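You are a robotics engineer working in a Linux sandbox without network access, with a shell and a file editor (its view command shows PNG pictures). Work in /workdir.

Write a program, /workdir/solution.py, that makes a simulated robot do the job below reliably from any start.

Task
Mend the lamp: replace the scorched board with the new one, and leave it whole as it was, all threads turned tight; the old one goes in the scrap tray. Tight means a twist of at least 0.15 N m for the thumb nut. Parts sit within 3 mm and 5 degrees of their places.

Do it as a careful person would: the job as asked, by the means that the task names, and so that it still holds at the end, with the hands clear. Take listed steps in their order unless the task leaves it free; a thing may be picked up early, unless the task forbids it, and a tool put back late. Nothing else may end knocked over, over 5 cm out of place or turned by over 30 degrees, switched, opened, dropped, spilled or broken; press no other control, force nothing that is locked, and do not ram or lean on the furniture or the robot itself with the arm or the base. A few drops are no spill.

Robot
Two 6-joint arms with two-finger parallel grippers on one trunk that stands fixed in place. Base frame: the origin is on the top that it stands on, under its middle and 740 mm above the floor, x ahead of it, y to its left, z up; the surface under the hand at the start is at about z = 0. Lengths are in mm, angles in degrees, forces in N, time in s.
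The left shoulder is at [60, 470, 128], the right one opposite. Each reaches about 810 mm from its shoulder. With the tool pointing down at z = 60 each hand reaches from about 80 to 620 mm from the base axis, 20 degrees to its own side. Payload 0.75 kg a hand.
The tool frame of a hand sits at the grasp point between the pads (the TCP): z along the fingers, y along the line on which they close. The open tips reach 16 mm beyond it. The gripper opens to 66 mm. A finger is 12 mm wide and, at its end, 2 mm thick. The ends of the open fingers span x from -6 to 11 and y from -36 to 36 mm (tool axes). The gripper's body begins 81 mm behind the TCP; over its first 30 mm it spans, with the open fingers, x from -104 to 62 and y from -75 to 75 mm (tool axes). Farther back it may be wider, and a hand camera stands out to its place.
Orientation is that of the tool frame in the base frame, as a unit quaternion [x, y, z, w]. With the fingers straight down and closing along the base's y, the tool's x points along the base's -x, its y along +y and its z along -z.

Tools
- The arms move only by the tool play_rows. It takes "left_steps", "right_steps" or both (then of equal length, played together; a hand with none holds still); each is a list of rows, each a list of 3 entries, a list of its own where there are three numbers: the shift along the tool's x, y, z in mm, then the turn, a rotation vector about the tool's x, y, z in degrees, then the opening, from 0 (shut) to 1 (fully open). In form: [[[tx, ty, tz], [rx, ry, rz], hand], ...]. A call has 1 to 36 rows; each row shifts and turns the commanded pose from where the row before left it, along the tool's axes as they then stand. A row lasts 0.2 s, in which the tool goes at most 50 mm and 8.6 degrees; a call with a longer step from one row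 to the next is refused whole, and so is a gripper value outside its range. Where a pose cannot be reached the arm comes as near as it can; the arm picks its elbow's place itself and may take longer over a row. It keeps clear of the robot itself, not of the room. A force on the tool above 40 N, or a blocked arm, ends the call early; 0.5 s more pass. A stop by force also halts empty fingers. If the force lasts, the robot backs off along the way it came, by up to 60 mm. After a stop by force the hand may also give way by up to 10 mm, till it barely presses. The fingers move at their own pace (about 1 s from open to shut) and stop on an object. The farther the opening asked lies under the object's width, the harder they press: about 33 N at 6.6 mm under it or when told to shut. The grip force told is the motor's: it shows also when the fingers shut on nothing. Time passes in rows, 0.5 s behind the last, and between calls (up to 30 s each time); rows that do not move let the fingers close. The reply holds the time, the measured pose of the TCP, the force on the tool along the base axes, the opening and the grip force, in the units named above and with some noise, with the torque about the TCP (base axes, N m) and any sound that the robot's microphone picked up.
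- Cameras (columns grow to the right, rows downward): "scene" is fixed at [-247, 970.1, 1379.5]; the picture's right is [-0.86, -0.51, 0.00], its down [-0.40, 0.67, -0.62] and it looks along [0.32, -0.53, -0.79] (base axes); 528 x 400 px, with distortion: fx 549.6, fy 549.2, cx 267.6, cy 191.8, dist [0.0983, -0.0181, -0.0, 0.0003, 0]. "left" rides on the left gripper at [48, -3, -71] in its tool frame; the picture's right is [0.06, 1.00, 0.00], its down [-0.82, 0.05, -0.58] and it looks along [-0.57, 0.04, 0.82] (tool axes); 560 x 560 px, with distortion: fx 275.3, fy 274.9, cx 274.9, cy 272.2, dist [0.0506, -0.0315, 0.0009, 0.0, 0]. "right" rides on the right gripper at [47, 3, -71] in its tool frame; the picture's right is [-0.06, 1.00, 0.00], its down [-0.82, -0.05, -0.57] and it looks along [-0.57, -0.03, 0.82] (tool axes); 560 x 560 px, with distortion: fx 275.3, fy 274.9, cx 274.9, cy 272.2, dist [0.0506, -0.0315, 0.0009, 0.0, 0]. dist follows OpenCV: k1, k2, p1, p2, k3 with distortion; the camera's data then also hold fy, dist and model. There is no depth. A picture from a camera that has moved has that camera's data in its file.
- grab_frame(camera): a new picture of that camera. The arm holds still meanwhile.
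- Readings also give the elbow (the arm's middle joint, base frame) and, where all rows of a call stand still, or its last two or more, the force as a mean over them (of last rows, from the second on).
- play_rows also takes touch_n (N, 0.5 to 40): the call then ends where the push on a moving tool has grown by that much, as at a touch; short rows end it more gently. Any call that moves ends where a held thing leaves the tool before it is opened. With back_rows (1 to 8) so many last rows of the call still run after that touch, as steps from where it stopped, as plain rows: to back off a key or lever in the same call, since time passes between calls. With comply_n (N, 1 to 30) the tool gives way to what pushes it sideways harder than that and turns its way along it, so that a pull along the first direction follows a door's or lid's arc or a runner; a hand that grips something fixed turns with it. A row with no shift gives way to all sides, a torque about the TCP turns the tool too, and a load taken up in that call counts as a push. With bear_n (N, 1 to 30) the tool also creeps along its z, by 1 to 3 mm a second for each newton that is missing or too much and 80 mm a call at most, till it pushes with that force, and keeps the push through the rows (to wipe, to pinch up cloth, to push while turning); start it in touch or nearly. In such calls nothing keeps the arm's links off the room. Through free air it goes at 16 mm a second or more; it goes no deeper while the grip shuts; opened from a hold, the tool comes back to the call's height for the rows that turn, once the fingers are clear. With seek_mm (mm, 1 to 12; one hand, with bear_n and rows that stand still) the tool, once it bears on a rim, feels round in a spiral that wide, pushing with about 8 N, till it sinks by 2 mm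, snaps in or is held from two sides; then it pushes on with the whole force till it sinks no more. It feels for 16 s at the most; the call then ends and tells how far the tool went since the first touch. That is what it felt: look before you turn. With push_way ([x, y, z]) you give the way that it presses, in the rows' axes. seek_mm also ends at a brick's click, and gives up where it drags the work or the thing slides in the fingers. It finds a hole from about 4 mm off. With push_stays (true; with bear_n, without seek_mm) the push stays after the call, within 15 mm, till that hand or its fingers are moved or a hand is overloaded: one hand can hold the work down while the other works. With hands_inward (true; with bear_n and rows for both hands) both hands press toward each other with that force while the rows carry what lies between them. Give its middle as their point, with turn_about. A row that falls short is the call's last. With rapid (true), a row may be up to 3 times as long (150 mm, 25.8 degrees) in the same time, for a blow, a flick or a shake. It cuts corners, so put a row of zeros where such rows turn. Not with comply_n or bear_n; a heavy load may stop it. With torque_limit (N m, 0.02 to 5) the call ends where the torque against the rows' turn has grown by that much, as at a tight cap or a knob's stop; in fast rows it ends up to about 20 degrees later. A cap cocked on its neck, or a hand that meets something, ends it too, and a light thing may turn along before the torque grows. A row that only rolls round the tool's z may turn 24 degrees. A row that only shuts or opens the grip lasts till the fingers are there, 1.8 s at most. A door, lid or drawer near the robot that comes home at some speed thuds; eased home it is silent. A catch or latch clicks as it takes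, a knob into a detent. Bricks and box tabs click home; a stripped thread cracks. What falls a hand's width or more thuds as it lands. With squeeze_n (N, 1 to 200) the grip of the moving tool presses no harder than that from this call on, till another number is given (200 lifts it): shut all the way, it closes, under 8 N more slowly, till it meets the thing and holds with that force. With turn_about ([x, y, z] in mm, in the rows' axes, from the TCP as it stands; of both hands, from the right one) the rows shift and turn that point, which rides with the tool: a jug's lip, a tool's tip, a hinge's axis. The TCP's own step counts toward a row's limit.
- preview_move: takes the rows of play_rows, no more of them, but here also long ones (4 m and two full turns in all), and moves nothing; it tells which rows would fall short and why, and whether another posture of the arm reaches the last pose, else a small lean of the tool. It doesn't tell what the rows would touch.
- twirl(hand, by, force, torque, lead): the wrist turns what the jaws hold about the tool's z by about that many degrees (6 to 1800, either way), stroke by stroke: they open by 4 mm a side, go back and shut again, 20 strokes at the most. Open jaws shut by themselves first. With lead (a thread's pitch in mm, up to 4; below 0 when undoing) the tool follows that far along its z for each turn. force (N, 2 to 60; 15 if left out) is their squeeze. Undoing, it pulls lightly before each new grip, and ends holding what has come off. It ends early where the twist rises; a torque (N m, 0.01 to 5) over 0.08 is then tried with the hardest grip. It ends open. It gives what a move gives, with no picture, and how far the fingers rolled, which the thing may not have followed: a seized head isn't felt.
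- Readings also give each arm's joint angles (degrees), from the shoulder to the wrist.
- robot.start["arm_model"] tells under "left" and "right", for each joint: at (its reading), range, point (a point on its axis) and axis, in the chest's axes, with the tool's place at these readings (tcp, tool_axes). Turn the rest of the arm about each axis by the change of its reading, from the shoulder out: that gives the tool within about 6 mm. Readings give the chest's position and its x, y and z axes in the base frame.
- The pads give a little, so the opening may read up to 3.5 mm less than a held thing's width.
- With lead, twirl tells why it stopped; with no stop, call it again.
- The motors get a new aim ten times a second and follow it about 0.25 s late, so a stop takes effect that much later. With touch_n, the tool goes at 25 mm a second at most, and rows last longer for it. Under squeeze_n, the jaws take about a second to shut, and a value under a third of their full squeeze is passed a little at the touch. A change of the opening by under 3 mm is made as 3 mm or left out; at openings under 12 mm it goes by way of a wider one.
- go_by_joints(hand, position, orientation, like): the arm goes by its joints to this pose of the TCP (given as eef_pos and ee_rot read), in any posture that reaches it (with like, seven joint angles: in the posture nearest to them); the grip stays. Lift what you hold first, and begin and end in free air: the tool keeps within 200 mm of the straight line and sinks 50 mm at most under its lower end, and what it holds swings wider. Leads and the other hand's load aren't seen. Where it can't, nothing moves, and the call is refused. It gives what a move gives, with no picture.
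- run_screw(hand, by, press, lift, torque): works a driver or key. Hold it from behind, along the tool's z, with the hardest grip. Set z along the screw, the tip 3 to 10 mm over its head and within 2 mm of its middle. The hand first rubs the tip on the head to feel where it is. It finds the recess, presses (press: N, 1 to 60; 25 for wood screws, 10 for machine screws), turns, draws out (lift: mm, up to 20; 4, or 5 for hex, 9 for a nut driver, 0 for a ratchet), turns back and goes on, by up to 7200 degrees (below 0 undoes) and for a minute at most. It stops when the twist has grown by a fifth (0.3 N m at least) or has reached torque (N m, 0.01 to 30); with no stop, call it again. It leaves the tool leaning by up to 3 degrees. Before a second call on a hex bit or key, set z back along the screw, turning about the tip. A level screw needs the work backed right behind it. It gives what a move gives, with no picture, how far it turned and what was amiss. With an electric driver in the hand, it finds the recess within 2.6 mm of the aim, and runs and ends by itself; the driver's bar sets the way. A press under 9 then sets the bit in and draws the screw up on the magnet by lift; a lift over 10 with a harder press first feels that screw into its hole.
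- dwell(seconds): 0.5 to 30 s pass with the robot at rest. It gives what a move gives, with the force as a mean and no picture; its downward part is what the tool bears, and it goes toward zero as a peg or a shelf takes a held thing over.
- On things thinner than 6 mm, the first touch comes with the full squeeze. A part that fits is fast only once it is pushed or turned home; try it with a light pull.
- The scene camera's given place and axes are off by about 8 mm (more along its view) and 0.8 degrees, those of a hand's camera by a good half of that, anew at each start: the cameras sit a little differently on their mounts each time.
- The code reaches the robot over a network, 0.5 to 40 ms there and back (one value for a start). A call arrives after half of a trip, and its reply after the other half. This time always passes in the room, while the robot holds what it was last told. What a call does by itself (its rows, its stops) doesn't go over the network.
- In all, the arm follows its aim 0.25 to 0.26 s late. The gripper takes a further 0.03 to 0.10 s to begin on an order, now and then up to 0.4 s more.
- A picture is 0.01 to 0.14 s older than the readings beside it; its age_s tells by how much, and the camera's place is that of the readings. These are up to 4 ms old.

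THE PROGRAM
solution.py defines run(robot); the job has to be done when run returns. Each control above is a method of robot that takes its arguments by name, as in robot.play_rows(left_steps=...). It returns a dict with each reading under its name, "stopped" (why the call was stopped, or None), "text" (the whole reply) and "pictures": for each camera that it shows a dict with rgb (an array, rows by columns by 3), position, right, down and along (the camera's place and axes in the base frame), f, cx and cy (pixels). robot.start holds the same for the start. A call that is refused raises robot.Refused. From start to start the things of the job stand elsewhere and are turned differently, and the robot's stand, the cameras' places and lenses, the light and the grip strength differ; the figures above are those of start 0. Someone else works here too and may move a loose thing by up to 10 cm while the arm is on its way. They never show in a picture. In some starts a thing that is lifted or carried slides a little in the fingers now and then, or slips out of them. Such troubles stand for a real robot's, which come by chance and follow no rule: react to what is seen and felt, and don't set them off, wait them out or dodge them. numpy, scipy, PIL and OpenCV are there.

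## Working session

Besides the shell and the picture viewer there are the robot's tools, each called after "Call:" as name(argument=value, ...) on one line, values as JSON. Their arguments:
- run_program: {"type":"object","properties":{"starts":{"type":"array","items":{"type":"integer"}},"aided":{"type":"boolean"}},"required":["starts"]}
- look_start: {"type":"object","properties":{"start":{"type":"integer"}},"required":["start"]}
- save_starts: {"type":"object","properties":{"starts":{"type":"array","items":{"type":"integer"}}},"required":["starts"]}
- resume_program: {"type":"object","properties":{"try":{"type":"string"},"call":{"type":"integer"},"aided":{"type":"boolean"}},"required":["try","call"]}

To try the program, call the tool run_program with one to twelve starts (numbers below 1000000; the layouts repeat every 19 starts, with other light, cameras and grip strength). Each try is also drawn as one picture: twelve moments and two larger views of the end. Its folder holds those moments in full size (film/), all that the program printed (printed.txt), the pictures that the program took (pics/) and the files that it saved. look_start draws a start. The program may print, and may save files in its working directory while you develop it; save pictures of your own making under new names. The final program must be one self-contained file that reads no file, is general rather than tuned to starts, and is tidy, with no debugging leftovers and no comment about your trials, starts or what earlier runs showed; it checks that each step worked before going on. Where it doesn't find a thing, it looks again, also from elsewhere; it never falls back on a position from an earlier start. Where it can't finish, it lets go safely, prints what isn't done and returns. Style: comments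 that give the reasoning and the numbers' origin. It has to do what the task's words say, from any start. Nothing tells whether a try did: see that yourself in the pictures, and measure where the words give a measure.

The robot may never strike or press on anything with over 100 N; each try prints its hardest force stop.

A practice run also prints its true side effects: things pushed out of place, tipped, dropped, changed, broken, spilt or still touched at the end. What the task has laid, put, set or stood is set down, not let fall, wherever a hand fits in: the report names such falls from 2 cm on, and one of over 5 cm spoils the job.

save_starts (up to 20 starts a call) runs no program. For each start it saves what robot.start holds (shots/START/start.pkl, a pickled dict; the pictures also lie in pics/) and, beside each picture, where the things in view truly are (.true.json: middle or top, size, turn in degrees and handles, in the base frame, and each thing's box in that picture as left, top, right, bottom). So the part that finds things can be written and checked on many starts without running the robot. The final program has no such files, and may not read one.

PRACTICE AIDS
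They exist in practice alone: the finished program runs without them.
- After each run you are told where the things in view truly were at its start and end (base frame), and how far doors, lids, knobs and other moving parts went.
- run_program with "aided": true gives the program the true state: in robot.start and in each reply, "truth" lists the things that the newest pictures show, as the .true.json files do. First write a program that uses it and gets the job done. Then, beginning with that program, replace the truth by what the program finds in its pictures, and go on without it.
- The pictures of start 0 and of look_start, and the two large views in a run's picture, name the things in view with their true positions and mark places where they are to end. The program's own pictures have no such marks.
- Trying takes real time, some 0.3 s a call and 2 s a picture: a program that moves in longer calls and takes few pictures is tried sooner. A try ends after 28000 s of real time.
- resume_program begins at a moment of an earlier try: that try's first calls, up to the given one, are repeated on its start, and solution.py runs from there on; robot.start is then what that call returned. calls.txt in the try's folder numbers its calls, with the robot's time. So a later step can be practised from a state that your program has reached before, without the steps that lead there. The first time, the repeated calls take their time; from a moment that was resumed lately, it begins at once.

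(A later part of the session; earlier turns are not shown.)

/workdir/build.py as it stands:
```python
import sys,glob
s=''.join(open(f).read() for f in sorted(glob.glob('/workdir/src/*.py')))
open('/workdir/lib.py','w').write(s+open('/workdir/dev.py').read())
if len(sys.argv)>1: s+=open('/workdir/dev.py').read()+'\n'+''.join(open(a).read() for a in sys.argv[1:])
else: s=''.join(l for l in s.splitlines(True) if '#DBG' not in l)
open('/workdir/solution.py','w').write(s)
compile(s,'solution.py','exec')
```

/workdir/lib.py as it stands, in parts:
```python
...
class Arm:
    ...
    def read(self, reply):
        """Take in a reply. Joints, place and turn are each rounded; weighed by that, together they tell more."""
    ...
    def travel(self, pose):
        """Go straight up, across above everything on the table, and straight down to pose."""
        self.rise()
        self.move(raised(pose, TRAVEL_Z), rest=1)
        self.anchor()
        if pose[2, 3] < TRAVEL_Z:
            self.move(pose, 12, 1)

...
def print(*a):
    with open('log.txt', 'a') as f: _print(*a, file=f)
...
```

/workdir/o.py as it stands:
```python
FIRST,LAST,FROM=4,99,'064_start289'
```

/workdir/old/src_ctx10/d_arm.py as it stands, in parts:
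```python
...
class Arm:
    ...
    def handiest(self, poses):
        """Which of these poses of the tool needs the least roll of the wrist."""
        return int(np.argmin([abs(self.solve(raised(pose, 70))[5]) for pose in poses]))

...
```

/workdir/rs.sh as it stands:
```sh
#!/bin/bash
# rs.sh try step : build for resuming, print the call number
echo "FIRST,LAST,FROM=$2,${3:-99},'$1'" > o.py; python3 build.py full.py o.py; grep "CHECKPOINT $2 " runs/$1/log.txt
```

```bash
cd /workdir && sed -n 401,820p src/f_job.py
```

```text
    def lift(self, arm, part):
        """Lift the gripped part. False if it stays fast: the soft arm then makes at most 6.5 of the first 12 mm."""
        start = arm.pose
        held = inv(start) @ part.pose
        held = shift(y=-apply(held, (0, 0, part.size[2] / 2))[1]) @ held  # the fingers have pushed it to their middle
        if part.on is self.case:
            arm.move(shift(z=12) @ start, 3, 1)
            print("lift", part.name, gap(arm.pose, start) * D, arm.reply[arm.side + "_ft_force"])  #DBG
            free = arm.pose[2, 3] - start[2, 3] > 8.5
            if free and part is self.lens:  # fingertips that reach its underside take the reflector along
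                seen = self.fit(arm.look(), part, arm.pose @ held, IN_FINGERS)
                free = (inv(arm.pose) @ seen.pose)[2, 3] > TIP_Z + 1
                print("depth", (inv(arm.pose) @ seen.pose)[2, 3], seen.share)  #DBG
            if not free:
                arm.move(start, 3, 1)
                return False
        part.put(arm.pose @ held, arm)
        arm.move(shift(z=40) @ start, 6, 1)
        if tilt_of(start @ DOWN) > 4:
            arm.move(levelled(start, TRAVEL_Z + 40) @ spin("x", 180), 10, 1)
        return True

    def turn_over(self, arm, part):
        """Turn a part end over end. Held lightly by its far end it swings down; held hard it follows the hand."""
        self.approach(arm, part)
        places = [levelled(part.pose, 0) @ spin("z", angle) for angle in (0, 180)]
        place = max(places, key=lambda pose: arm.out(pose @ shift(1)))
        length = part.size[0]

        def go(end, z, lean):
            arm.move(place @ shift(end * (length / 2 - 14), 0, z) @ spin("y", -lean) @ DOWN, 12, 2)

        arm.travel(place @ shift(length / 2 - 14, 0, GRIP_Z) @ DOWN)
        try:
            arm.grip(0, 8, squeeze_n=3)  # bears the weight, but not its moment
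            go(0, length + 20, -25)
        finally:
            arm.grip(0, 3, squeeze_n=200)
        for z, lean in ((length + 20, 45), (length / 2, 45), (GRIP_Z, 0)):  # the table turns it the rest of the way
            go(-1, z, lean)
        self.let_go(arm, part)
        part.put(place)
        self.search(arm, part)  # only now does it show which end is which

    def put_right(self, arm, part):
        """Lay a part that is held askew on bare table. The hand leans by up to 45 degrees; then it rolls flat."""
        roll = np.degrees(np.arctan2(*inv(part.local)[1:3, 2] * [1, -1]))
        face_down = abs(roll) > 135
        place = self.table.place_for(part, self.lying(), [arm], arm.pose, FAR - 40 - face_down * part.size[0] / 2)
        poses = []
        for angle in (0, 180):
            pose = place @ spin("z", angle) @ spin("x", np.clip(wrap(roll - 180 * face_down), -45, 45) - roll)
            points = np.vstack([part.corners(), apply(inv(part.local), hand_points(OPEN))])
            poses.append(shift(z=1 - apply(pose, points)[:, 2].min()) @ pose)
        poses = [pose for pose in poses if self.has_room(arm, part, pose, inv(part.local), 0)] or poses
        pose = min(poses, key=lambda pose: arm.roll_for(pose @ inv(part.local)))
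        arm.travel(raised(pose @ inv(part.local), TRAVEL_Z + 40))
        arm.move(shift(z=-2) @ pose @ inv(part.local), 8, 1)
        self.let_go(arm, part, OPEN)  # half open, the fingers would jam it between them
        part.put(levelled(pose, part.size[2] * face_down) @ spin("x", 180 * face_down))
        if face_down:
            self.turn_over(arm, part)

    def hold(self, arm, part):
        """Get the part into the hand, by its middle and squarely."""
        for _ in range(4):
            if part.on is not arm:
                grip = self.approach(arm, part)
                arm.settle(part.pose @ grip, 0.7, 1.0, part.size[0] / 2, 4)
                self.shut_on(arm, part.name, part.width(grip))
                if not self.lift(arm, part):
                    raise Mishap("the %s does not come off" % part.name)
            if tilt_of(part.local @ DOWN) < 6 and abs(part.local[0, 3]) < 12:
                return self.check_load(arm, part)
            self.put_right(arm, part)
        raise Mishap("the %s cannot be gripped squarely" % part.name)

    def lower(self, arm, part, place, heights, stride, slack):
        """Lower the held part to these heights over place, and see at each that nothing holds either end up."""
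        for height in heights:
            arm.move(shift(z=height) @ place @ inv(part.local), stride, 1)
            self.check_load(arm, part)
            ends = apply(part.pose, np.outer([-0.4, 0.4], [part.size[0], 0, 0]))
            print("lower", part.name, height, ends[:, 2] - place[2, 3], gap(shift(z=max(height, 0)) @ place, part.pose) * D)  #DBG
            if ends[:, 2].max() - place[2, 3] > max(height, 0) + slack:
                return False
        return True

    def let_go(self, arm, part, by=18.0):
        pose = part.pose
        arm.grip(arm.width + by)
        part.put(pose)
        arm.move(arm.aimed @ shift(z=-45), 8, 1)

    def set_down(self, arm, part, place):
        """Set the held part down on a level place, pressing on by 1.5 mm so that it is sure to rest."""
        places = [place @ spin("z", angle) for angle in range(0, 360, min(part.period, 180))]
        place = min(places, key=lambda place: arm.roll_for(place @ inv(part.local)))
        arm.travel(shift(z=30) @ place @ inv(part.local))
        self.check_load(arm, part)
        if not self.lower(arm, part, place, (6, -1.5), 4, 4.5):
            self.table.bare &= ~self.table.under(place, part.size, 20)
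            raise Mishap("something lies under the " + part.name)
        self.let_go(arm, part)
        part.put(place)
        if not self.see(arm.look(), part):
            raise Mishap("the %s does not lie where it was put" % part.name)

    def lay_aside(self, part, out, bearing):
        """Take a part off the lamp and lay it on the left arm's own side, near a post of that arm."""
        self.hold(self.left, part)
        place = self.table.place_for(part, self.lying() + [self.between], [self.left], self.left.post(out, bearing, 0))
        self.set_down(self.left, part, place)

    def seat(self, part, seat, tips):
        """Put a part over the pins or studs that end at the height tips, down to seat in the case's frame."""
        arm, case = self.left, self.case
        self.hold(arm, part)
        seats = [seat @ spin("z", angle) for angle in range(0, 360, part.period)]
        seat = min(seats, key=lambda seat: arm.roll_for(case.pose @ seat @ inv(part.local)))
        depth = tips - seat[2, 3]

        def over(height):
            return case.pose @ seat @ shift(z=height) @ inv(part.local)

        if part in self.nuts:
            self.sight_past(arm, case, over(0), 14, 0, 31)
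        else:
            self.sight_past(arm, case, over(0), -77, 75, TRAVEL_Z - GRIP_Z - seat[2, 3])
        self.check_load(arm, part)
        arm.travel(over(depth + 4))
        self.check_load(arm, part)
        # Any move lands up to 0.8 mm off, which is all the play there is: so the aim is mended again on the tips.
        arm.settle(over(depth + 3), 0.6, 1.0, 0.45 * part.size[0])
        arm.settle(over(depth - 1.5), 0.45, 2.0, 0.45 * part.size[0], 4)
        # A nut that stands on the stud's chamfer is only 2.4 mm too high.
        heights, slack = ((-1.5,), 1.5) if part in self.nuts else ((depth - 8.5, -1.5), 4.3)
        if not self.lower(arm, part, case.pose @ seat, heights, 2, slack):
            raise Mishap("the %s does not go on" % part.name)
        self.let_go(arm, part)
        part.put(case.pose @ seat, case)
        picture = arm.look()
        if not (self.see(picture, case) and self.see(picture, part) and apart(part.local, seat) < 2.5):
            part.put(part.pose)
            raise Mishap("the %s does not sit in its place" % part.name)
        part.local = seat

    # ------------------------------------------------------------ the nuts

    def regrip(self, nut, roll, ahead=0.0):
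        """Open, roll the wrist back, and shut on the nut again where the camera now shows it.

        The pads' middle lies 2 mm off the wrist's axis; gripped there (ahead), the nut bears a harder twist."""
        arm = self.left
        arm.grip(CLEAR_OF_NUT)
        arm.roll(roll)
        nut.put(flat(*nut.pose[:2, 3], yaw_of(arm.pose) + 180, nut.pose[2, 3]), self.case)  # round: any axes will do
        if not self.see(arm.look(), nut):
            raise Mishap("the %s is not between the fingers" % nut.name)
        arm.settle(nut.pose @ shift(ahead, 0, GRIP_Z) @ DOWN, 0.9, 1.5, 5, 3)
        self.shut_on(arm, nut.name, 22)
        print("regrip", round(nut.local[2, 3], 1), arm.width, gap(nut.pose @ shift(0, 0, GRIP_Z) @ DOWN, arm.pose)[:3])  #DBG

    def wind(self, nut, roll, **options):
        """Turn the gripped nut till the wrist reads roll, and count the turn. False if it was stopped early."""
        before = self.left.joints[5]
        done = self.left.roll(roll, **options)
        self.wound[nut] += before - (roll if done else self.left.joints[5])
        nut.put(levelled(self.left.pose @ DOWN, nut.pose[2, 3]), self.case)  # the lamp may have crept with the hand
        return done

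    def undo(self, nut):
        """Turn a nut off. Once free it may topple off the stud, so it is lifted without being let go."""
        arm = self.left
        self.approach(arm, nut)
        self.regrip(nut, 0, 2.0)
        self.wind(nut, 40, step=7)
        for _ in range(12):
            self.regrip(nut, -STROKE)
            self.wind(nut, STROKE)
            if self.wound[nut] < 0 and self.lift(arm, nut):
                return
        raise Mishap("the %s does not come off" % nut.name)

    def take_off(self, nut, bearing):
        if nut.on is self.case:
            self.bring_within_reach()
            self.undo(nut)
        self.lay_aside(nut, NEAR + 100, bearing)  # even if someone moves it by 100 mm, it can still be gripped

    def is_tight(self, nut):
        """Turn on in small steps, till the twist reads twice the 0.15 N m asked or sags because the pads slip.

        Once home the nut stiffens by about 0.017 N m a degree. The wrist's friction and the noise add up to
        0.07 N m to a reading, so 0.23 twice running is enough too."""
        arm = self.left
        self.regrip(nut, arm.joints[5] if arm.joints[5] > -100 else 0, 2.0)
        twists = [0.0]
        for _ in range(12):
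            arm.roll(arm.aim[5] - 3, rest=4)
            twists.append(arm.reply["left_wrist_torque"][2])
            print("   tw", twists[-1], "lag", round(arm.joints[5] - arm.command[5], 2), "at", round(arm.joints[5], 1), arm.width, arm.reply["left_grasp_force"], arm.reply["left_ft_force"])  #DBG
            if twists[-1] >= 0.3 or max(twists) > max(0.2, twists[-1] + 0.07):
                break
        print("twists", twists, arm.width)  #DBG
        return twists[-1] >= 0.3 or np.minimum(twists[1:], twists[:-1]).max() >= 0.23

    def put_on(self, nut):
        arm, seat = self.left, self.seats[nut]
        if nut.on is not self.case:
            self.seat(nut, raised(seat, NUT_LOOSE), STUD_TOP)
            self.wound[nut] = 0.0
        self.approach(arm, nut)
        for _ in range(16):
            self.regrip(nut, STROKE)
            if nut.local[2, 3] > NUT_LOOSE - 1.5:  # a light push lets the thread catch
                arm.move(shift(z=-1.5) @ arm.aimed)
            # A stop comes 0.25 s late, so the strokes that may bring the nut home go slowly.
            if not self.wind(nut, -STROKE, step=23 if self.wound[nut] < THREAD - 400 else 7, torque_limit=0.15):
                arm.grip(CLEAR_OF_NUT)
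                arm.anchor()
                if self.is_tight(nut):
                    break
        else:
            raise Mishap("the %s does not get tight" % nut.name)
        arm.grip(CLEAR_OF_NUT)
        arm.rise()
        print("wound", self.wound[nut], nut.local[2, 3])  #DBG
        if self.wound[nut] < THREAD - 360 and nut.local[2, 3] > NUT_HOME + 1:
            self.undo(nut)
            raise Mishap("the %s binds before it is home" % nut.name)
        nut.local = seat

    # ------------------------------------------------------------ the lamp as a whole

    def slide(self, arm, above, place):
        """Take the closed lamp by lens and reflector, from above a point of it, and slide it along to place."""
        case = self.case
        self.hand_over(arm)
        grips = [above @ spin("z", angle) @ DOWN for angle in (0, 180)]
        grip = min(grips, key=lambda grip: arm.roll_for(case.pose @ grip))
        arm.grip(OPEN, 0)
        for attempt in range(5):  # it pivots between the narrow pads, so it may need a second grip
            self.find(arm, case, lambda: shift(z=55) @ case.pose @ grip)
            if apart(case.pose, place) < 8 + 2 * attempt and abs(wrap(yaw_of(case.pose) - yaw_of(place))) < 4 + attempt:
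                return self.hand_over(self.left)
            arm.move(case.pose @ grip, 10, 1)
            self.shut_on(arm, "lamp", self.lens.size[1])
            try:
                arm.drag(place @ grip)
            finally:
                case.put(levelled(arm.pose @ inv(grip), 0))
                arm.grip(OPEN)
        raise Mishap("the lamp does not slide")

    def overreach(self, lamp):
        """By how much the studs of a lamp at this pose lie outside the ring in which the left hand works well."""
        outs = [self.left.out(lamp @ shift(x)) for x in (-STUD_X, STUD_X)]
        return max(NEAR - min(outs), max(outs) - FAR)

    def plan_slide(self):
        """An arm, its hold on the lamp and the nearest place that will do, or else one on the way there."""
        lamp = self.case.pose
        for goal, lean, arm, along in itertools.product((-20, self.overreach(lamp) - 40), (0, -25, 25),
                                                        (self.left, self.right), (0, -45, 45)):
            above = shift(along, 0, NUT_HOME) @ spin("y", lean)

            def reached(pose):
                return NEAR < arm.out(pose @ above @ shift(z=WRIST)) < FARTHEST

            def suits(pose):
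                return self.overreach(pose) < goal and reached(pose)

            if reached(lamp):
                for place in self.table.slides(self.case, self.lying(self.case), suits, range(-30, 31, 10)):
                    print("slide", arm.side, goal, lean, along, untwist(lamp) * D, untwist(place) * D)  #DBG
                    return arm, above, place
        raise Mishap("the lamp cannot be brought within reach")

    def bring_within_reach(self):
        while self.overreach(self.case.pose) > 0 and len(self.slides) < 8:
            arm, above, place = self.plan_slide()
            self.slides.append((arm, above, self.case.pose))
            self.slide(arm, above, place)
            if self.overreach(self.case.pose) <= 0:
                self.calibrate(self.left, self.case)

    def slide_back(self):
        while self.slides:
            self.slide(*self.slides[-1])
            self.slides.pop()

    # ------------------------------------------------------------ the boards

    def pass_on(self, arm, board):
        """Lay a board where the other arm reaches it too."""
        self.hand_over(arm)
        self.hold(arm, board)
        arms = [self.left, self.right]
        self.set_down(arm, board, self.table.place_for(board, self.lying(), arms, self.between.pose, FARTHEST - 10))

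    def is_scrapped(self):
        corners = apply(inv(self.tray.pose) @ self.old.pose, self.old.corners())
        return (abs(corners) < self.tray.size * [0.5, 0.5, 1.5]).all()

    def scrap(self):
        """Lay the old board in the tray: by the left hand if that reaches it, else by the right."""
        arm, old, tray = self.left, self.old, self.tray
        if tray.local is None or old.on is self.right or arm.out(tray.pose) > FAR - 10:
            if old.on is arm or (old.on is not self.right and self.right.out(old.pose) > FARTHEST):
                self.pass_on(arm, old)
            arm = self.right
        if old.on is not arm:
            self.hand_over(arm)
            if self.is_scrapped() and not self.grips(arm, old, old.pose):  # it has slipped in, close to a wall
                return
        self.hold(arm, old)
        places = [spin("z", angle) @ shift(z=TRAY_FLOOR) for angle in (0, 180)]
        place = min(places, key=lambda place: arm.roll_for(tray.pose @ place @ inv(old.local)))
        self.sight_past(arm, tray, tray.pose @ place @ inv(old.local), -70, 60, 110)
        self.set_down(arm, old, tray.pose @ place)
        if not self.is_scrapped():
            raise Mishap("the %s is not in the tray" % old.name)

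    def fetch_new(self):
        """Have the right arm pass the new board over, if only that one reaches it."""
        new = self.new
        beyond = new.on is None and self.left.out(new.pose) > max(FARTHEST, self.right.out(new.pose))
        if beyond or new.on is self.right:
            self.pass_on(self.right, new)
        self.hand_over(self.left)

    def make_room(self):
        """The lamp may have to slide through the middle, and the old board changes hands there."""
        self.fetch_new()
        if self.new.on is self.left or apart(self.new.pose, self.between.pose) < 170:
            self.lay_aside(self.new, 240, 55)

    def fit_new(self):
        self.fetch_new()
        self.seat(self.new, self.seats[self.new], PIN_TOP)

    def finish(self):
        self.left.grip(OPEN)
        if not self.see(self.view(self.left, self.case.pose, 200, 0), self.case):
            self.search(self.left, self.case)
        self.left.withdraw()

    # ------------------------------------------------------------ the order of work

    def steps(self):
        first, second = self.nuts
        return [("find the lamp and the new board", self.survey),
                ("make room in the middle of the table", self.make_room),
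                ("take off the first nut", lambda: self.take_off(first, -26)),
                ("take off the second nut", lambda: self.take_off(second, -12)),
                ("take off the lens", lambda: self.lay_aside(self.lens, 420, 0)),
                ("take off the reflector", lambda: self.lay_aside(self.reflector, 360, 25)),
                ("lay the scorched board in the scrap tray", self.scrap),
                ("fit the new board", self.fit_new),
                ("put back the reflector", lambda: self.seat(self.reflector, self.seats[self.reflector], STUD_TOP)),
                ("put back the lens", lambda: self.seat(self.lens, self.seats[self.lens], STUD_TOP)),
                ("turn the first nut tight", lambda: self.put_on(first)),
                ("turn the second nut tight", lambda: self.put_on(second)),
                ("slide the lamp back to its place", self.slide_back),
                ("look the lamp over", self.finish)]

    def recover(self, afresh):
        """After a mishap: note what has left the fingers and lift the hands clear. Afresh, also lay loads down."""
        for arm in (self.left, self.right):
            load = self.load(arm)
            with contextlib.suppress(Mishap):  # the next try begins by rising too
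                arm.anchor()
                if load:
                    arm.grip(0)
                    if arm.width < load.width(inv(load.local)) - 5:
                        load.put(levelled(load.pose, 0))
                    elif afresh:
                        self.put_right(arm, load)
                if not self.load(arm):
                    arm.grip(max(arm.width + 12, CLEAR_OF_NUT))
                arm.rise()

    def give_up(self):
        """Put down what the hands hold, if need be by touch alone, and take them away."""
        for arm in (self.left, self.right):
            load = self.load(arm)
            with contextlib.suppress(Mishap):
                if load:
                    self.set_down(arm, load, self.table.place_for(load, self.lying(), [arm], arm.pose))
            with contextlib.suppress(Mishap):
                if self.load(arm):
                    arm.move(levelled(load.pose, -2) @ inv(load.local), 4, touch_n=15)
                    self.let_go(arm, load)
                arm.withdraw()


def run(robot):
    job = Job(robot)
    steps = job.steps()
    mishaps = 0
    while steps and mishaps < 8:
        name, step = steps[0]
        try:
            step()
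            steps, mishaps = steps[1:], 0
        except Mishap as mishap:
            print("Could not %s: %s." % (name, mishap))
            mishaps += 1
            job.recover(afresh=mishaps % 3 == 0)
    if steps:
        job.give_up()
        print("Not done: " + "; ".join(name for name, _ in steps) + ".")
    else:
        print("The lamp is mended.")
```

```bash
cd /workdir && ls runs | tail -20 && ./rs.sh 065_start289 7; cat full.py | head -120
```

```text
060_start282
060_start283
060_start284
060_start285
061_start281
062_start281
063_start281
064_start286
064_start287
064_start288
064_start289
064_start290
064_start291
064_start292
064_start293
064_start294
064_start295
064_start296
064_start297
065_start289
CHECKPOINT 7 call 425 t 632.4

# ---- practice wrapper: logs fits, saves overlays of poor ones, checkpoints before each step
_fit_pose = fit_pose; _last = [None]
def fit_pose(sights, *a, **k):
    f = _fit_pose(sights, *a, **k); _last[0] = sights[0]; return f
_fit = Job.fit; _quiet = [False]
def fit(self, picture, part, guess, sigma, *a, **k):
    t = time.process_time(); f = _fit(self, picture, part, guess, sigma, *a, **k); _n[0] += 1
    if _quiet[0]: return f
    print('    fit', _n[0], 'c%d' % self.left.robot.n, part.name, 'alone' if k.get('alone') or len(a) > 1 else '', round(f.share, 2), f.count, untwist(inv(guess) @ f.pose) * D, '%.2fs' % (time.process_time() - t))
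    if f.share < 0.75 and not (k.get('alone') or len(a) > 1) and hasattr(picture, 'rgb'):
        cv2.imwrite('o%03d.jpg' % _n[0], overlay(picture, inv(picture.pose) @ f.pose, _last[0][2]))
    return f
Job.fit = fit
_hunt = Job.hunt
def hunt(self, picture, part, guess, sigma, *a):
    was = _quiet[0]; _quiet[0] = True; t = time.process_time(); f = _hunt(self, picture, part, guess, sigma, *a); _quiet[0] = was
    if was: return f
    print('    fit', _n[0], 'c%d' % self.left.robot.n, part.name, round(f.share, 2), f.count, untwist(inv(guess) @ f.pose) * D, '%.2fs' % (time.process_time() - t))
    if f.share < 0.7: cv2.imwrite('o%03d.jpg' % _n[0], overlay(picture, inv(picture.pose) @ f.pose, _last[0][2]))
    return f
Job.hunt = hunt
_spot = Job.spot
def spot(self, picture, part, around, *a):
    _quiet[0] = True; t = time.process_time(); f = _spot(self, picture, part, around, *a); _quiet[0] = False
    if f.count: print('    spot', _n[0], 'c%d' % self.left.robot.n, part.name, round(f.share, 2), f.count, f.pose[:3, 3], round(yaw_of(f.pose), 1), round(tilt_of(f.pose), 1), '%.2fs' % (time.process_time() - t))
    return f
Job.spot = spot
_sf = Job.spot_fallen
def spot_fallen(self, pictures, part):
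    _quiet[0] = True; t = time.process_time(); f = _sf(self, pictures, part); _quiet[0] = False
    print('    fallen c%d' % self.left.robot.n, part.name, round(f.share, 2), f.count, apply(f.pose, (0, 0, part.size[2] / 2)), round(yaw_of(f.pose), 1), round(tilt_of(f.pose), 1), '%.2fs' % (time.process_time() - t))
    truth(self.left.robot, part.name)
    return f
Job.spot_fallen = spot_fallen
_steps = Job.steps
def steps(self):
    def wrapped(i, name, step):
        def g():
            r = self.left.robot
            print('STEP', i, name, 'call', r.n, 't', round(r.t))
            if not os.path.exists('ck_%d.pkl' % i): checkpoint(r, str(i), self)
            step()
            if i == 0: cv2.imwrite('map.png', np.dstack([self.table.bare * 255, np.clip(self.table.headroom, 0, 255), (self.table.headroom == 0) * 255]).astype(np.uint8)[::-1]); print([(p.name, untwist(p.pose)[[0, 1, 5]] * [1, 1, 57.3]) for p in self.lying()])
        return name, g
    return [wrapped(i, *s) for i, s in enumerate(_steps(self))][FIRST:LAST]
Job.steps = steps
FIRST, LAST, FROM = 0, 99, None
_run = run
def run(robot):
    global Job
    robot = Spy(robot)
    if FROM:
        job = restore(robot, '/workdir/runs/%s/ck_%d.pkl' % (FROM, FIRST))
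        for arm in (job.left, job.right): arm.robot = robot
        Job.__new__ = lambda cls, *a: job; Job.__init__ = lambda s, r: None
    try: _run(robot)
    except Exception:
        import traceback; print(traceback.format_exc()); raise
    print('END call', robot.n, 't', robot.t)
PATCH = None
_restore = restore
def restore(robot, path):
    job = _restore(robot, path)
    if PATCH:
        for arm in (job.left, job.right): arm.robot = robot; arm.read(robot.start)
        PATCH(job)
    return job
```

Call:
resume_program(try="065_start289", call=425, aided=true)

```text
start 289: the program ran to its end; ended at 1157 s after 369 calls; force stops 0; side effects: none; picture: runs/066_start289/film.png
truly, at the start (base frame, mm): lamp case middle [337.0, 148.0, 33.0], turned -78.0 degrees; new board middle [204.0, 23.0, 6.0], turned 75.0 degrees; lamp reflector middle [337.0, 148.0, 41.0], turned -78.0 degrees; lamp lens middle [337.0, 148.0, 57.0], turned -78.0 degrees; thumb nut middle [316.0, 249.0, 63.0], turned -78.0 degrees; thumb nut middle [357.0, 47.0, 63.0], turned -78.0 degrees; scrap tray top [289.0, -267.0, 4.0], turned -82.0 degrees; leaflet middle [565.0, 26.0, 133.0], turned -94.0 degrees; scrap tray middle [289.0, -267.0, 14.0], turned -82.0 degrees
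truly, at the end (base frame, mm): lamp case middle [329.0, 149.0, 33.0], turned -81.0 degrees; lamp reflector middle [329.0, 150.0, 41.0], turned -82.0 degrees; lamp lens middle [328.0, 150.0, 57.0], turned -81.0 degrees; thumb nut middle [314.0, 251.0, 63.0], turned 149.0 degrees; thumb nut middle [344.0, 47.0, 63.0], turned 105.0 degrees; scorched board middle [296.0, -321.0, 25.0], turned -82.0 degrees; scrap tray top [289.0, -267.0, 4.0], turned -82.0 degrees; scrap tray middle [289.0, -267.0, 14.0], turned -82.0 degrees
```

```bash
cd /workdir && ls runs/066_start289 | head -30 && grep -hE "Could not|Not done|Traceback|STEP|mended" runs/066_start289/log.txt; grep -hE "Could not|Not done|Traceback|STEP|mended" runs/065_start289/log.txt
```

```text
calls.txt
ck_10.pkl
ck_11.pkl
ck_12.pkl
ck_13.pkl
ck_7.pkl
ck_8.pkl
ck_9.pkl
film
film.png
log.txt
looks.pkl
o010.jpg
o025.jpg
o309.jpg
o641.jpg
o645.jpg
o647.jpg
o649.jpg
o651.jpg
o662.jpg
pics
printed.txt
solution.py
STEP 7 fit the new board call 425 t 0
STEP 8 put back the reflector call 459 t 673
STEP 9 put back the lens call 514 t 755
STEP 10 turn the first nut tight call 577 t 854
STEP 11 turn the second nut tight call 675 t 997
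STEP 12 slide the lamp back to its place call 790 t 1149
STEP 13 look the lamp over call 790 t 1149
The lamp is mended.
STEP 4 take off the lens call 206 t 0
Could not take off the lens: stopped in row 6 (left hand): the held thing left the tool; the commanded pose is now the measured one.
STEP 4 take off the lens call 224 t 320
STEP 5 take off the reflector call 309 t 484
STEP 6 lay the scorched board in the scrap tray call 333 t 515
STEP 7 fit the new board call 425 t 632
Could not fit the new board: stopped in row 6 (left hand): the held thing left the tool; the commanded pose is now the measured one.
STEP 7 fit the new board call 443 t 658
Could not fit the new board: the new board is not between the fingers.
STEP 7 fit the new board call 468 t 703
Could not fit the new board: the new board is not between the fingers.
STEP 7 fit the new board call 481 t 716
Could not fit the new board: the new board is not between the fingers.
STEP 7 fit the new board call 494 t 730
Could not fit the new board: the new board is not between the fingers.
STEP 7 fit the new board call 507 t 744
Could not fit the new board: the new board is not between the fingers.
STEP 7 fit the new board call 520 t 757
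Could not fit the new board: the new board is not between the fingers.
STEP 7 fit the new board call 533 t 771
Could not fit the new board: the new board is not between the fingers.
Not done: fit the new board; put back the reflector; put back the lens; turn the first nut tight; turn the second nut tight; slide the lamp back to its place; look the lamp over.
```

View /workdir/runs/066_start289/film.png

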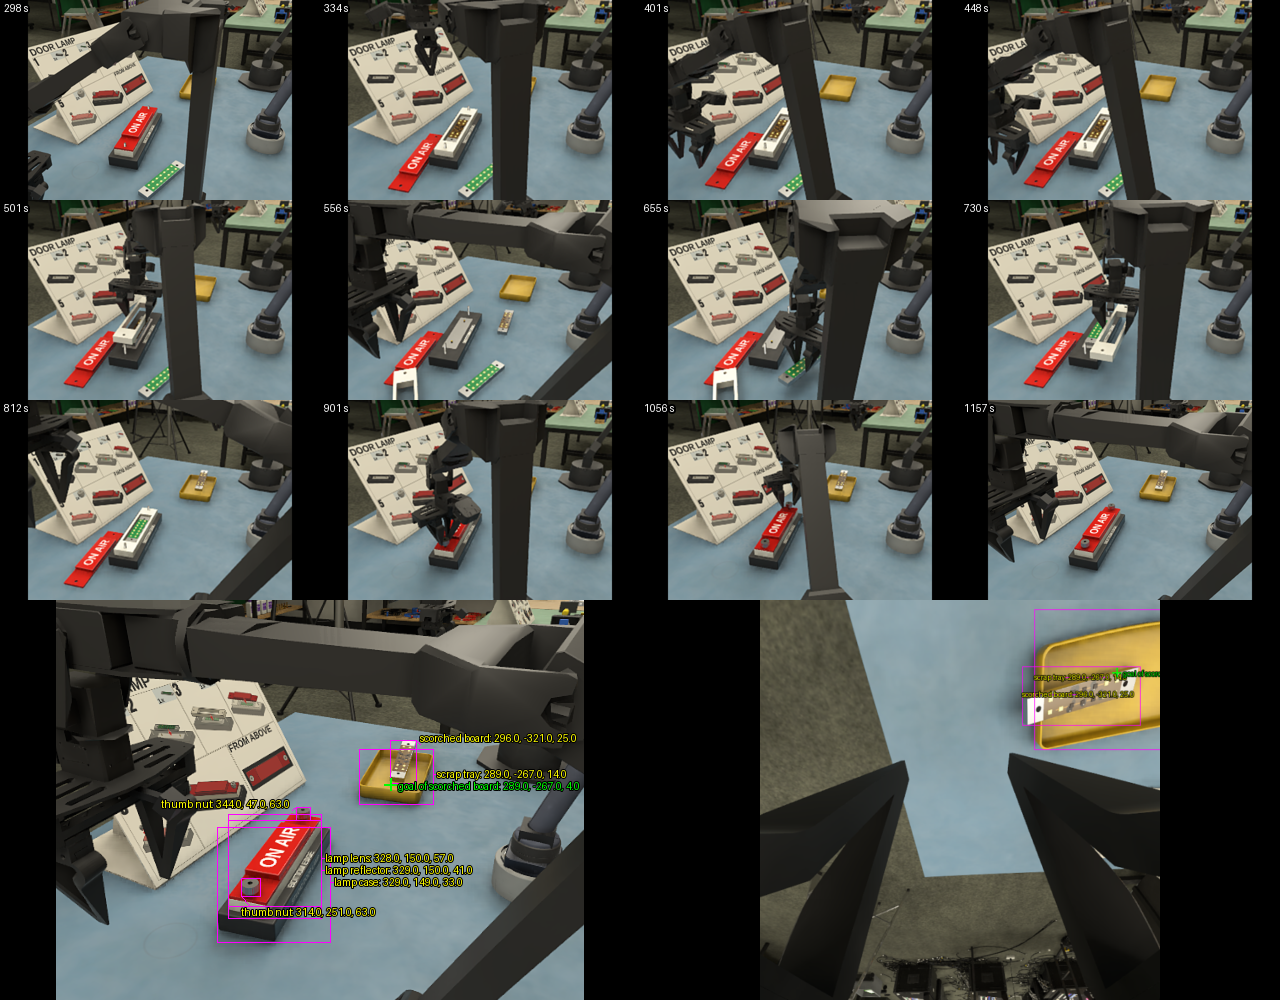

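```bash
cd /workdir; awk '/STEP 6/,/STEP 7/' runs/065_start289/log.txt | cut -c1-200 | head -150
```

```text
STEP 6 lay the scorched board in the scrap tray call 333 t 515
CHECKPOINT 6 call 333 t 514.7
    fit 370 c340 scorched board 0.99 212 [-0.58 -2.05  0.01 -0.    0.03 -0.57] 0.01s
    fit 371 c342 scorched board 0.99 213 [ 0.04  0.01  0.05 -0.    0.05  0.01] 0.01s
lift scorched board [ 0.46 -0.7  10.89 -0.13 -0.33  0.12] [1.7, -2.3, -6.1]
    fit 372 c348 scorched board 0.96 184 [-0.08  0.08  0.09 -0.02  0.05  0.08] 0.01s
    fit 373 c353 scorched board 0.99 206 [ 0.02 -0.07 -0.07 -0.04 -0.08  0.02] 0.01s
    fit 374 c355 scorched board 0.95 198 [-0.02  0.07  0.09  0.08  0.08  0.03] 0.01s
lower scorched board 6 [4.14 3.66] [ 0.58 -0.1   2.1  -0.26  0.05 -0.12]
    fit 375 c357 scorched board 0.96 201 [ 0.02  0.01 -0.01  0.07 -0.09 -0.  ] 0.01s
lower scorched board -1.5 [-0.15 -0.31] [ 0.5  -0.58  0.23 -0.12  0.17 -0.04]
    fit 376 c360 scorched board 0.99 227 [-0.73 -0.54 -0.1   0.    0.    0.01] 0.01s
    spot 377 c381 scrap tray 0.96 57 [ 283.78 -245.42    1.55] -83.2 2.3 0.19s
    spot 378 c381 scrap tray 0.97 89 [ 299.6  -252.2     4.62] -82.9 2.3 0.19s
    spot 379 c381 scrap tray 0.93 44 [ 306.87 -261.66    0.17] -81.9 2.1 0.18s
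    spot 394 c381 scrap tray 0.0 25 [ 308.22 -281.19    0.8 ] -83.0 1.1 0.31s
    spot 395 c383 scrap tray 0.98 118 [ 295.98 -253.56   -0.5 ] -82.8 2.6 0.10s
    spot 396 c385 scrap tray 0.97 81 [ 293.03 -253.6    -3.27] -82.9 2.7 0.10s
    spot 397 c387 scrap tray 0.98 91 [ 294.61 -255.31   -0.67] -83.0 2.3 0.10s
    spot 398 c389 scrap tray 0.98 106 [ 296.27 -257.21    1.92] -83.0 2.7 0.10s
    spot 399 c391 scrap tray 0.98 110 [ 291.53 -254.63   -3.7 ] -82.9 2.5 0.10s
cal right 5 [ -0.    -0.22  -0.03  -0.18   2.72  -0.79   0.01  -0.01  -0.02  -0.11   0.02  -0.06  11.48 -11.27   0.84] 4.7
    fit 412 c396 scorched board 0.16 66 [ 2.24 -0.5   1.05 -0.   -0.01 -1.42] 0.19s
    spot 413 c399 scorched board 0.99 250 [236.22  -4.68   0.16] -79.1 0.0 0.14s
    fit 414 c404 scorched board 0.99 228 [-0.59 -0.46  0.95  0.01 -0.01 -0.08] 0.02s
    fit 415 c406 scorched board 0.98 213 [-0.02 -0.39  0.28  0.01 -0.01  0.16] 0.01s
    fit 416 c410 scorched board 0.99 193 [ 0.34  0.04  0.29  0.1  -0.21  0.08] 0.01s
    fit 417 c414 scrap tray 0.88 20 [ 0.19  0.02 -0.03  0.   -0.    0.14] 0.01s
    fit 418 c418 scorched board 0.99 194 [ 0.01  0.04  0.03  0.07  0.01 -0.03] 0.01s
    fit 419 c420 scorched board 0.99 195 [-0.01  0.03 -0.09  0.14  0.07  0.04] 0.01s
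lower scorched board 6 [6.11 6.01] [-1.    0.49 -0.06 -0.08  0.21 -0.28]
    fit 420 c422 scorched board 0.98 191 [ 0.01 -0.01  0.01  0.07 -0.1   0.03] 0.01s
lower scorched board -1.5 [0.83 0.99] [-0.7   0.52 -0.91  0.05  0.21 -0.09]
    fit 427 c425 scorched board 0.99 223 [ 0.23  7.19  1.01  0.   -0.02  0.07] 0.08s
STEP 7 fit the new board call 425 t 632
```

```bash
cd /workdir && sed -n 1,40p runs/066_start289/calls.txt | cut -c1-160; echo; grep -nE "^ *(41[4-9]|42[0-9]|43[0-2])\b" runs/065_start289/calls.txt | cut -c1-200; ls runs/065_start289/pics | tail -60 | tr '\n' ' '; ls runs/065_start289/film runs/066_start289/film; cat pk.py
```

```text
1 0.8 s go_by_joints
2 4.7 s play_rows
3 5.5 s go_by_joints
4 7.6 s play_rows
5 9.4 s play_rows
6 10.5 s play_rows
7 10.5 s grab_frame
8 12.1 s play_rows
9 12.1 s grab_frame
10 14.6 s play_rows
11 14.6 s grab_frame
12 16.8 s play_rows
13 16.8 s grab_frame
14 19.2 s play_rows
15 19.2 s grab_frame
16 21.4 s play_rows
17 21.4 s grab_frame
18 23.4 s play_rows
19 23.4 s grab_frame
20 25.4 s play_rows
21 25.4 s grab_frame
22 27.8 s play_rows
23 27.8 s grab_frame
24 35.2 s play_rows
25 35.2 s grab_frame
26 38.8 s play_rows
27 38.8 s grab_frame
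28 44.7 s play_rows
29 44.7 s grab_frame
30 49.1 s play_rows
31 49.1 s grab_frame
32 52.4 s play_rows
33 52.4 s grab_frame
34 59.5 s play_rows
35 60.3 s play_rows
36 62.6 s play_rows
37 63.4 s go_by_joints
38 65.1 s play_rows
39 65.2 s grab_frame
40 67.3 s play_rows

414:414 621.1 s grab_frame
415:415 622.8 s play_rows
416:416 623.6 s go_by_joints
417:417 625.5 s play_rows
418:418 625.5 s grab_frame
419:419 627.9 s play_rows
420:420 627.9 s grab_frame
421:421 629.3 s play_rows
422:422 629.3 s grab_frame
423:423 630.3 s play_rows
424:424 632.4 s play_rows
425:425 632.5 s grab_frame
426:426 634.1 s play_rows
427:427 637.8 s play_rows
428:428 639.1 s play_rows
429:429 642.9 s play_rows
430:430 643.6 s go_by_joints
431:431 645.4 s play_rows
432:432 645.4 s grab_frame
446_right.json 446_right.png 452_right.json 452_right.png 454_right.json 454_right.png 458_right.json 458_right.png 462_right.json 462_right.png 466_right.json 466_right.png 468_right.json 468_right.png 470_right.json 470_right.png 473_right.json 473_right.png 481_left.json 481_left.png 483_left.json 483_left.png 486_left.json 486_left.png 498_left.json 498_left.png 501_left.json 501_left.png 503_left.json 503_left.png 506_left.json 506_left.png 511_left.json 511_left.png 513_left.json 513_left.png 524_left.json 524_left.png 526_left.json 526_left.png 538_left.json 538_left.png 540_left.json 540_left.png 551_left.json 551_left.png 553_left.json 553_left.png 564_left.json 564_left.png 566_left.json 566_left.png 578_left.json 578_left.png 580_left.json 580_left.png 591_left.json 591_left.png 593_left.json 593_left.png runs/065_start289/film:
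00_0s.png
01_45s.png
02_71s.png
03_105s.png
04_138s.png
05_197s.png
06_243s.png
07_338s.png
08_419s.png
09_575s.png
10_677s.png
11_790s.png

runs/066_start289/film:
00_298s.png
01_334s.png
02_401s.png
03_448s.png
04_501s.png
05_556s.png
06_655s.png
07_730s.png
08_812s.png
09_901s.png
10_1056s.png
11_1157s.png
# pk.py out cols scale run:call[:x0,y0,x1,y1] ... montage of program pictures by call number (or overlay oNNN)
from lib import *
import sys
ims=[]; cache={}
for a in sys.argv[4:]:
    t=a.split(':'); run='runs/'+t[0]
    if t[1][0]=='o': im=cv2.resize(cv2.imread('%s/%s.jpg'%(run,t[1])),None,fx=1,fy=1); k=2; lab=t[1]
    else:
        if run not in cache: cache[run]=looks(run)
        p=min(cache[run],key=lambda p:abs(p.n-int(t[1]))); im=cv2.resize(p.rgb[:,:,::-1],None,fx=2,fy=2,interpolation=cv2.INTER_CUBIC); lab='c%d'%p.n
    if len(t)>2: x0,y0,x1,y1=[2*int(v) for v in t[2].split(',')]; im=im[y0:y1,x0:x1]
    s=int(sys.argv[3]); im=cv2.resize(im,(s,s),interpolation=cv2.INTER_AREA); cv2.putText(im,t[0][4:]+' '+lab,(4,16),0,.5,(0,255,255),1); ims.append(im)
c=int(sys.argv[2])
while len(ims)%c: ims.append(ims[0]*0)
cv2.imwrite(sys.argv[1],np.vstack([np.hstack(ims[i:i+c]) for i in range(0,len(ims),c)]))
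```

View /workdir/runs/065_start289/film.png

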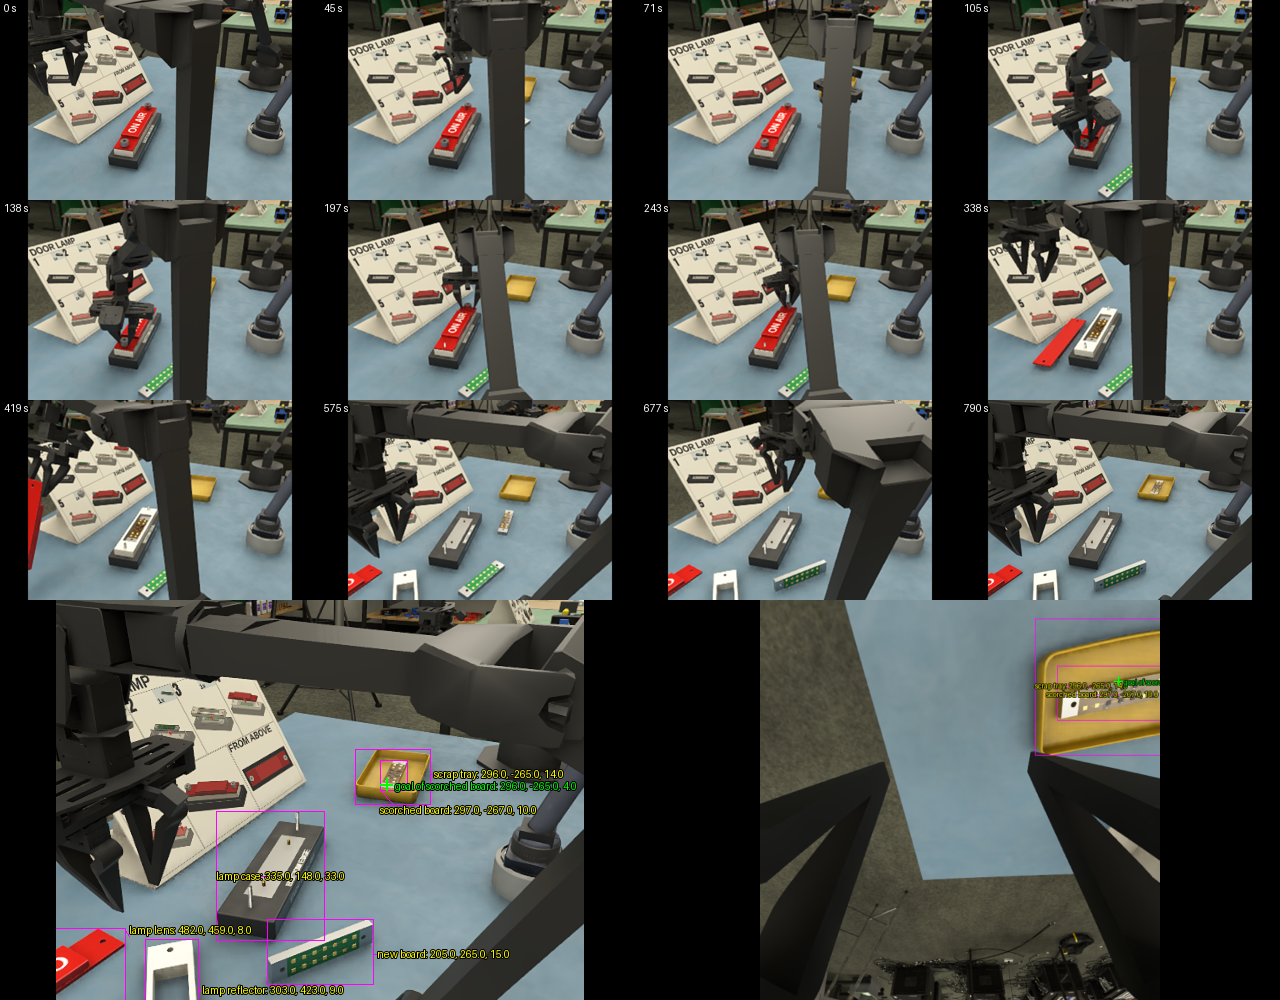

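```bash
cd /workdir && grep -n "truth\|TRUTH" runs/065_start289/log.txt | head; python3 - <<'E'
import json,glob
for run in ('065_start289','066_start289'):
    fs=sorted(glob.glob('/workdir/runs/%s/pics/*'%run)); print(run,len(fs),fs[:3])
E
python3 pk.py v/a.png 3 420 065_start289:360 065_start289:396 065_start289:399 065_start289:404 065_start289:422 065_start289:425
```

```text
18:   truth lamp lens [426.0, 203.0, 8.0] -80.0 180 
100:   truth new board [205.0, 265.0, 15.0] 55.0 90 
065_start289 164 ['/workdir/runs/065_start289/pics/240_left.json', '/workdir/runs/065_start289/pics/240_left.png', '/workdir/runs/065_start289/pics/246_left.json']
066_start289 164 ['/workdir/runs/066_start289/pics/474_right.json', '/workdir/runs/066_start289/pics/474_right.png', '/workdir/runs/066_start289/pics/481_left.json']
```

View /workdir/v/a.png

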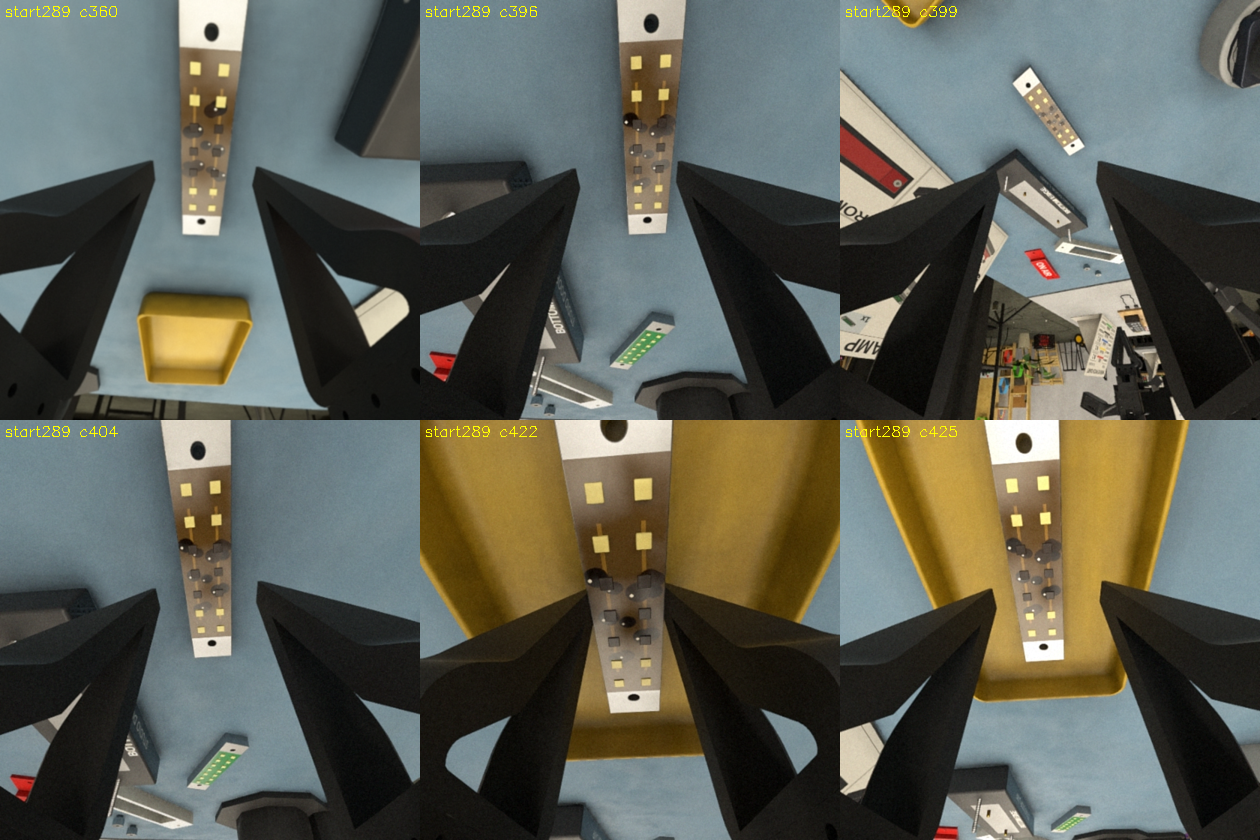

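```bash
cd /workdir; cat dr.sh dl.sh drop.py; grep -H "CHECKPOINT 7 " runs/064_*/log.txt; grep -c "Could not" runs/064_*/log.txt
```

```text
#!/bin/bash
# dr.sh run ck part seed n : build drop scenario from a checkpoint
echo "FIRST,LAST,FROM=$2,999,'$1'
PART,SEED,N='$3',$4,$5" > o.py; python3 build.py full.py o.py drop.py; grep "CHECKPOINT $2 " runs/$1/log.txt
#!/bin/bash
grep -vE "^    (fit|spot)|^lower|^lift|CHECKPOINT|dwell t=" runs/$1/log.txt | cut -c1-170 | sed -E 's/ +/ /g'
def steps(self):
    rng = np.random.default_rng(SEED); arm = self.left
    def drop(i, part):
        print('STEP', i, 'drop', part.name, 'call', arm.robot.n, 't', round(arm.robot.t))
        self.hold(arm, part)
        if i == N: return self.set_down(arm, part, self.table.place_for(part, self.lying(), [arm], arm.pose))
        pose = self.case.pose @ flat(rng.uniform(-120, 120), rng.uniform(-60, 60), rng.normal(0, 25), 94)
        poses = [pose @ spin('z', a) @ inv(part.local) for a in (0, 180)]
        arm.travel(poses[arm.handiest(poses)])
        pose = part.pose; arm.grip(OPEN); part.put(levelled(pose, 0)); arm.read(arm.robot.dwell(seconds=1.5))
        arm.look(); checkpoint(arm.robot, str(100 + i), self)
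        print('DROPPED at', untwist(inv(self.case.pose) @ pose) * D); truth(arm.robot, part.name)
    return [('drop %d' % i, lambda i=i: drop(i, getattr(self, PART))) for i in range(N + 1)]
Job.steps = steps
runs/064_start286/log.txt:CHECKPOINT 7 call 357 t 501.3
runs/064_start287/log.txt:CHECKPOINT 7 call 345 t 482.0
runs/064_start288/log.txt:CHECKPOINT 7 call 326 t 456.1
runs/064_start289/log.txt:CHECKPOINT 7 call 424 t 623.2
runs/064_start290/log.txt:CHECKPOINT 7 call 258 t 367.9
runs/064_start291/log.txt:CHECKPOINT 7 call 361 t 515.1
runs/064_start292/log.txt:CHECKPOINT 7 call 375 t 544.5
runs/064_start293/log.txt:CHECKPOINT 7 call 286 t 419.1
runs/064_start294/log.txt:CHECKPOINT 7 call 302 t 420.9
runs/064_start295/log.txt:CHECKPOINT 7 call 319 t 455.1
runs/064_start296/log.txt:CHECKPOINT 7 call 323 t 470.3
runs/064_start297/log.txt:CHECKPOINT 7 call 315 t 447.2
runs/064_start286/log.txt:0
runs/064_start287/log.txt:0
runs/064_start288/log.txt:0
runs/064_start289/log.txt:4
runs/064_start290/log.txt:0
runs/064_start291/log.txt:1
runs/064_start292/log.txt:0
runs/064_start293/log.txt:0
runs/064_start294/log.txt:0
runs/064_start295/log.txt:0
runs/064_start296/log.txt:1
runs/064_start297/log.txt:0
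```

```bash
cd /workdir && python3 - <<'E'
s=open('drop.py').read()
s=s.replace("arm.travel(poses[arm.handiest(poses)])","arm.travel(min(poses, key=arm.roll_for))")
open('drop.py','w').write(s)
E
./dr.sh 064_start290 7 new 31 7
```

```text
CHECKPOINT 7 call 258 t 367.9
```

Call:
resume_program(try="064_start290", call=258, aided=true)

```text
start 290: the program ran to its end; ended at 994 s after 408 calls; force stops 0; side effects: none; picture: runs/067_start290/film.png
truly, at the start (base frame, mm): lamp case middle [372.0, 190.0, 33.0], turned -97.0 degrees; new board middle [78.0, 339.0, 6.0], turned -169.0 degrees; lamp reflector middle [372.0, 190.0, 41.0], turned -97.0 degrees; lamp lens middle [372.0, 190.0, 57.0], turned -97.0 degrees; thumb nut middle [384.0, 292.0, 63.0], turned -97.0 degrees; thumb nut middle [360.0, 87.0, 63.0], turned -97.0 degrees; scrap tray top [182.0, 116.0, 4.0], turned 99.0 degrees
truly, at the end (base frame, mm): lamp case middle [371.0, 190.0, 33.0], turned -97.0 degrees; new board middle [522.0, 368.0, 6.0], turned 98.0 degrees; lamp reflector middle [263.0, 369.0, 9.0], turned 53.0 degrees; lamp lens middle [433.0, 477.0, 8.0], turned 83.0 degrees; thumb nut middle [323.0, 598.0, 8.0], turned -160.0 degrees; thumb nut middle [343.0, 528.0, 8.0], turned -121.0 degrees; scorched board middle [181.0, 117.0, 10.0], turned -81.0 degrees; scrap tray top [182.0, 116.0, 4.0], turned 99.0 degrees; leaflet middle [575.0, 33.0, 133.0], turned -94.0 degrees; scrap tray middle [182.0, 116.0, 14.0], turned 99.0 degrees
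```

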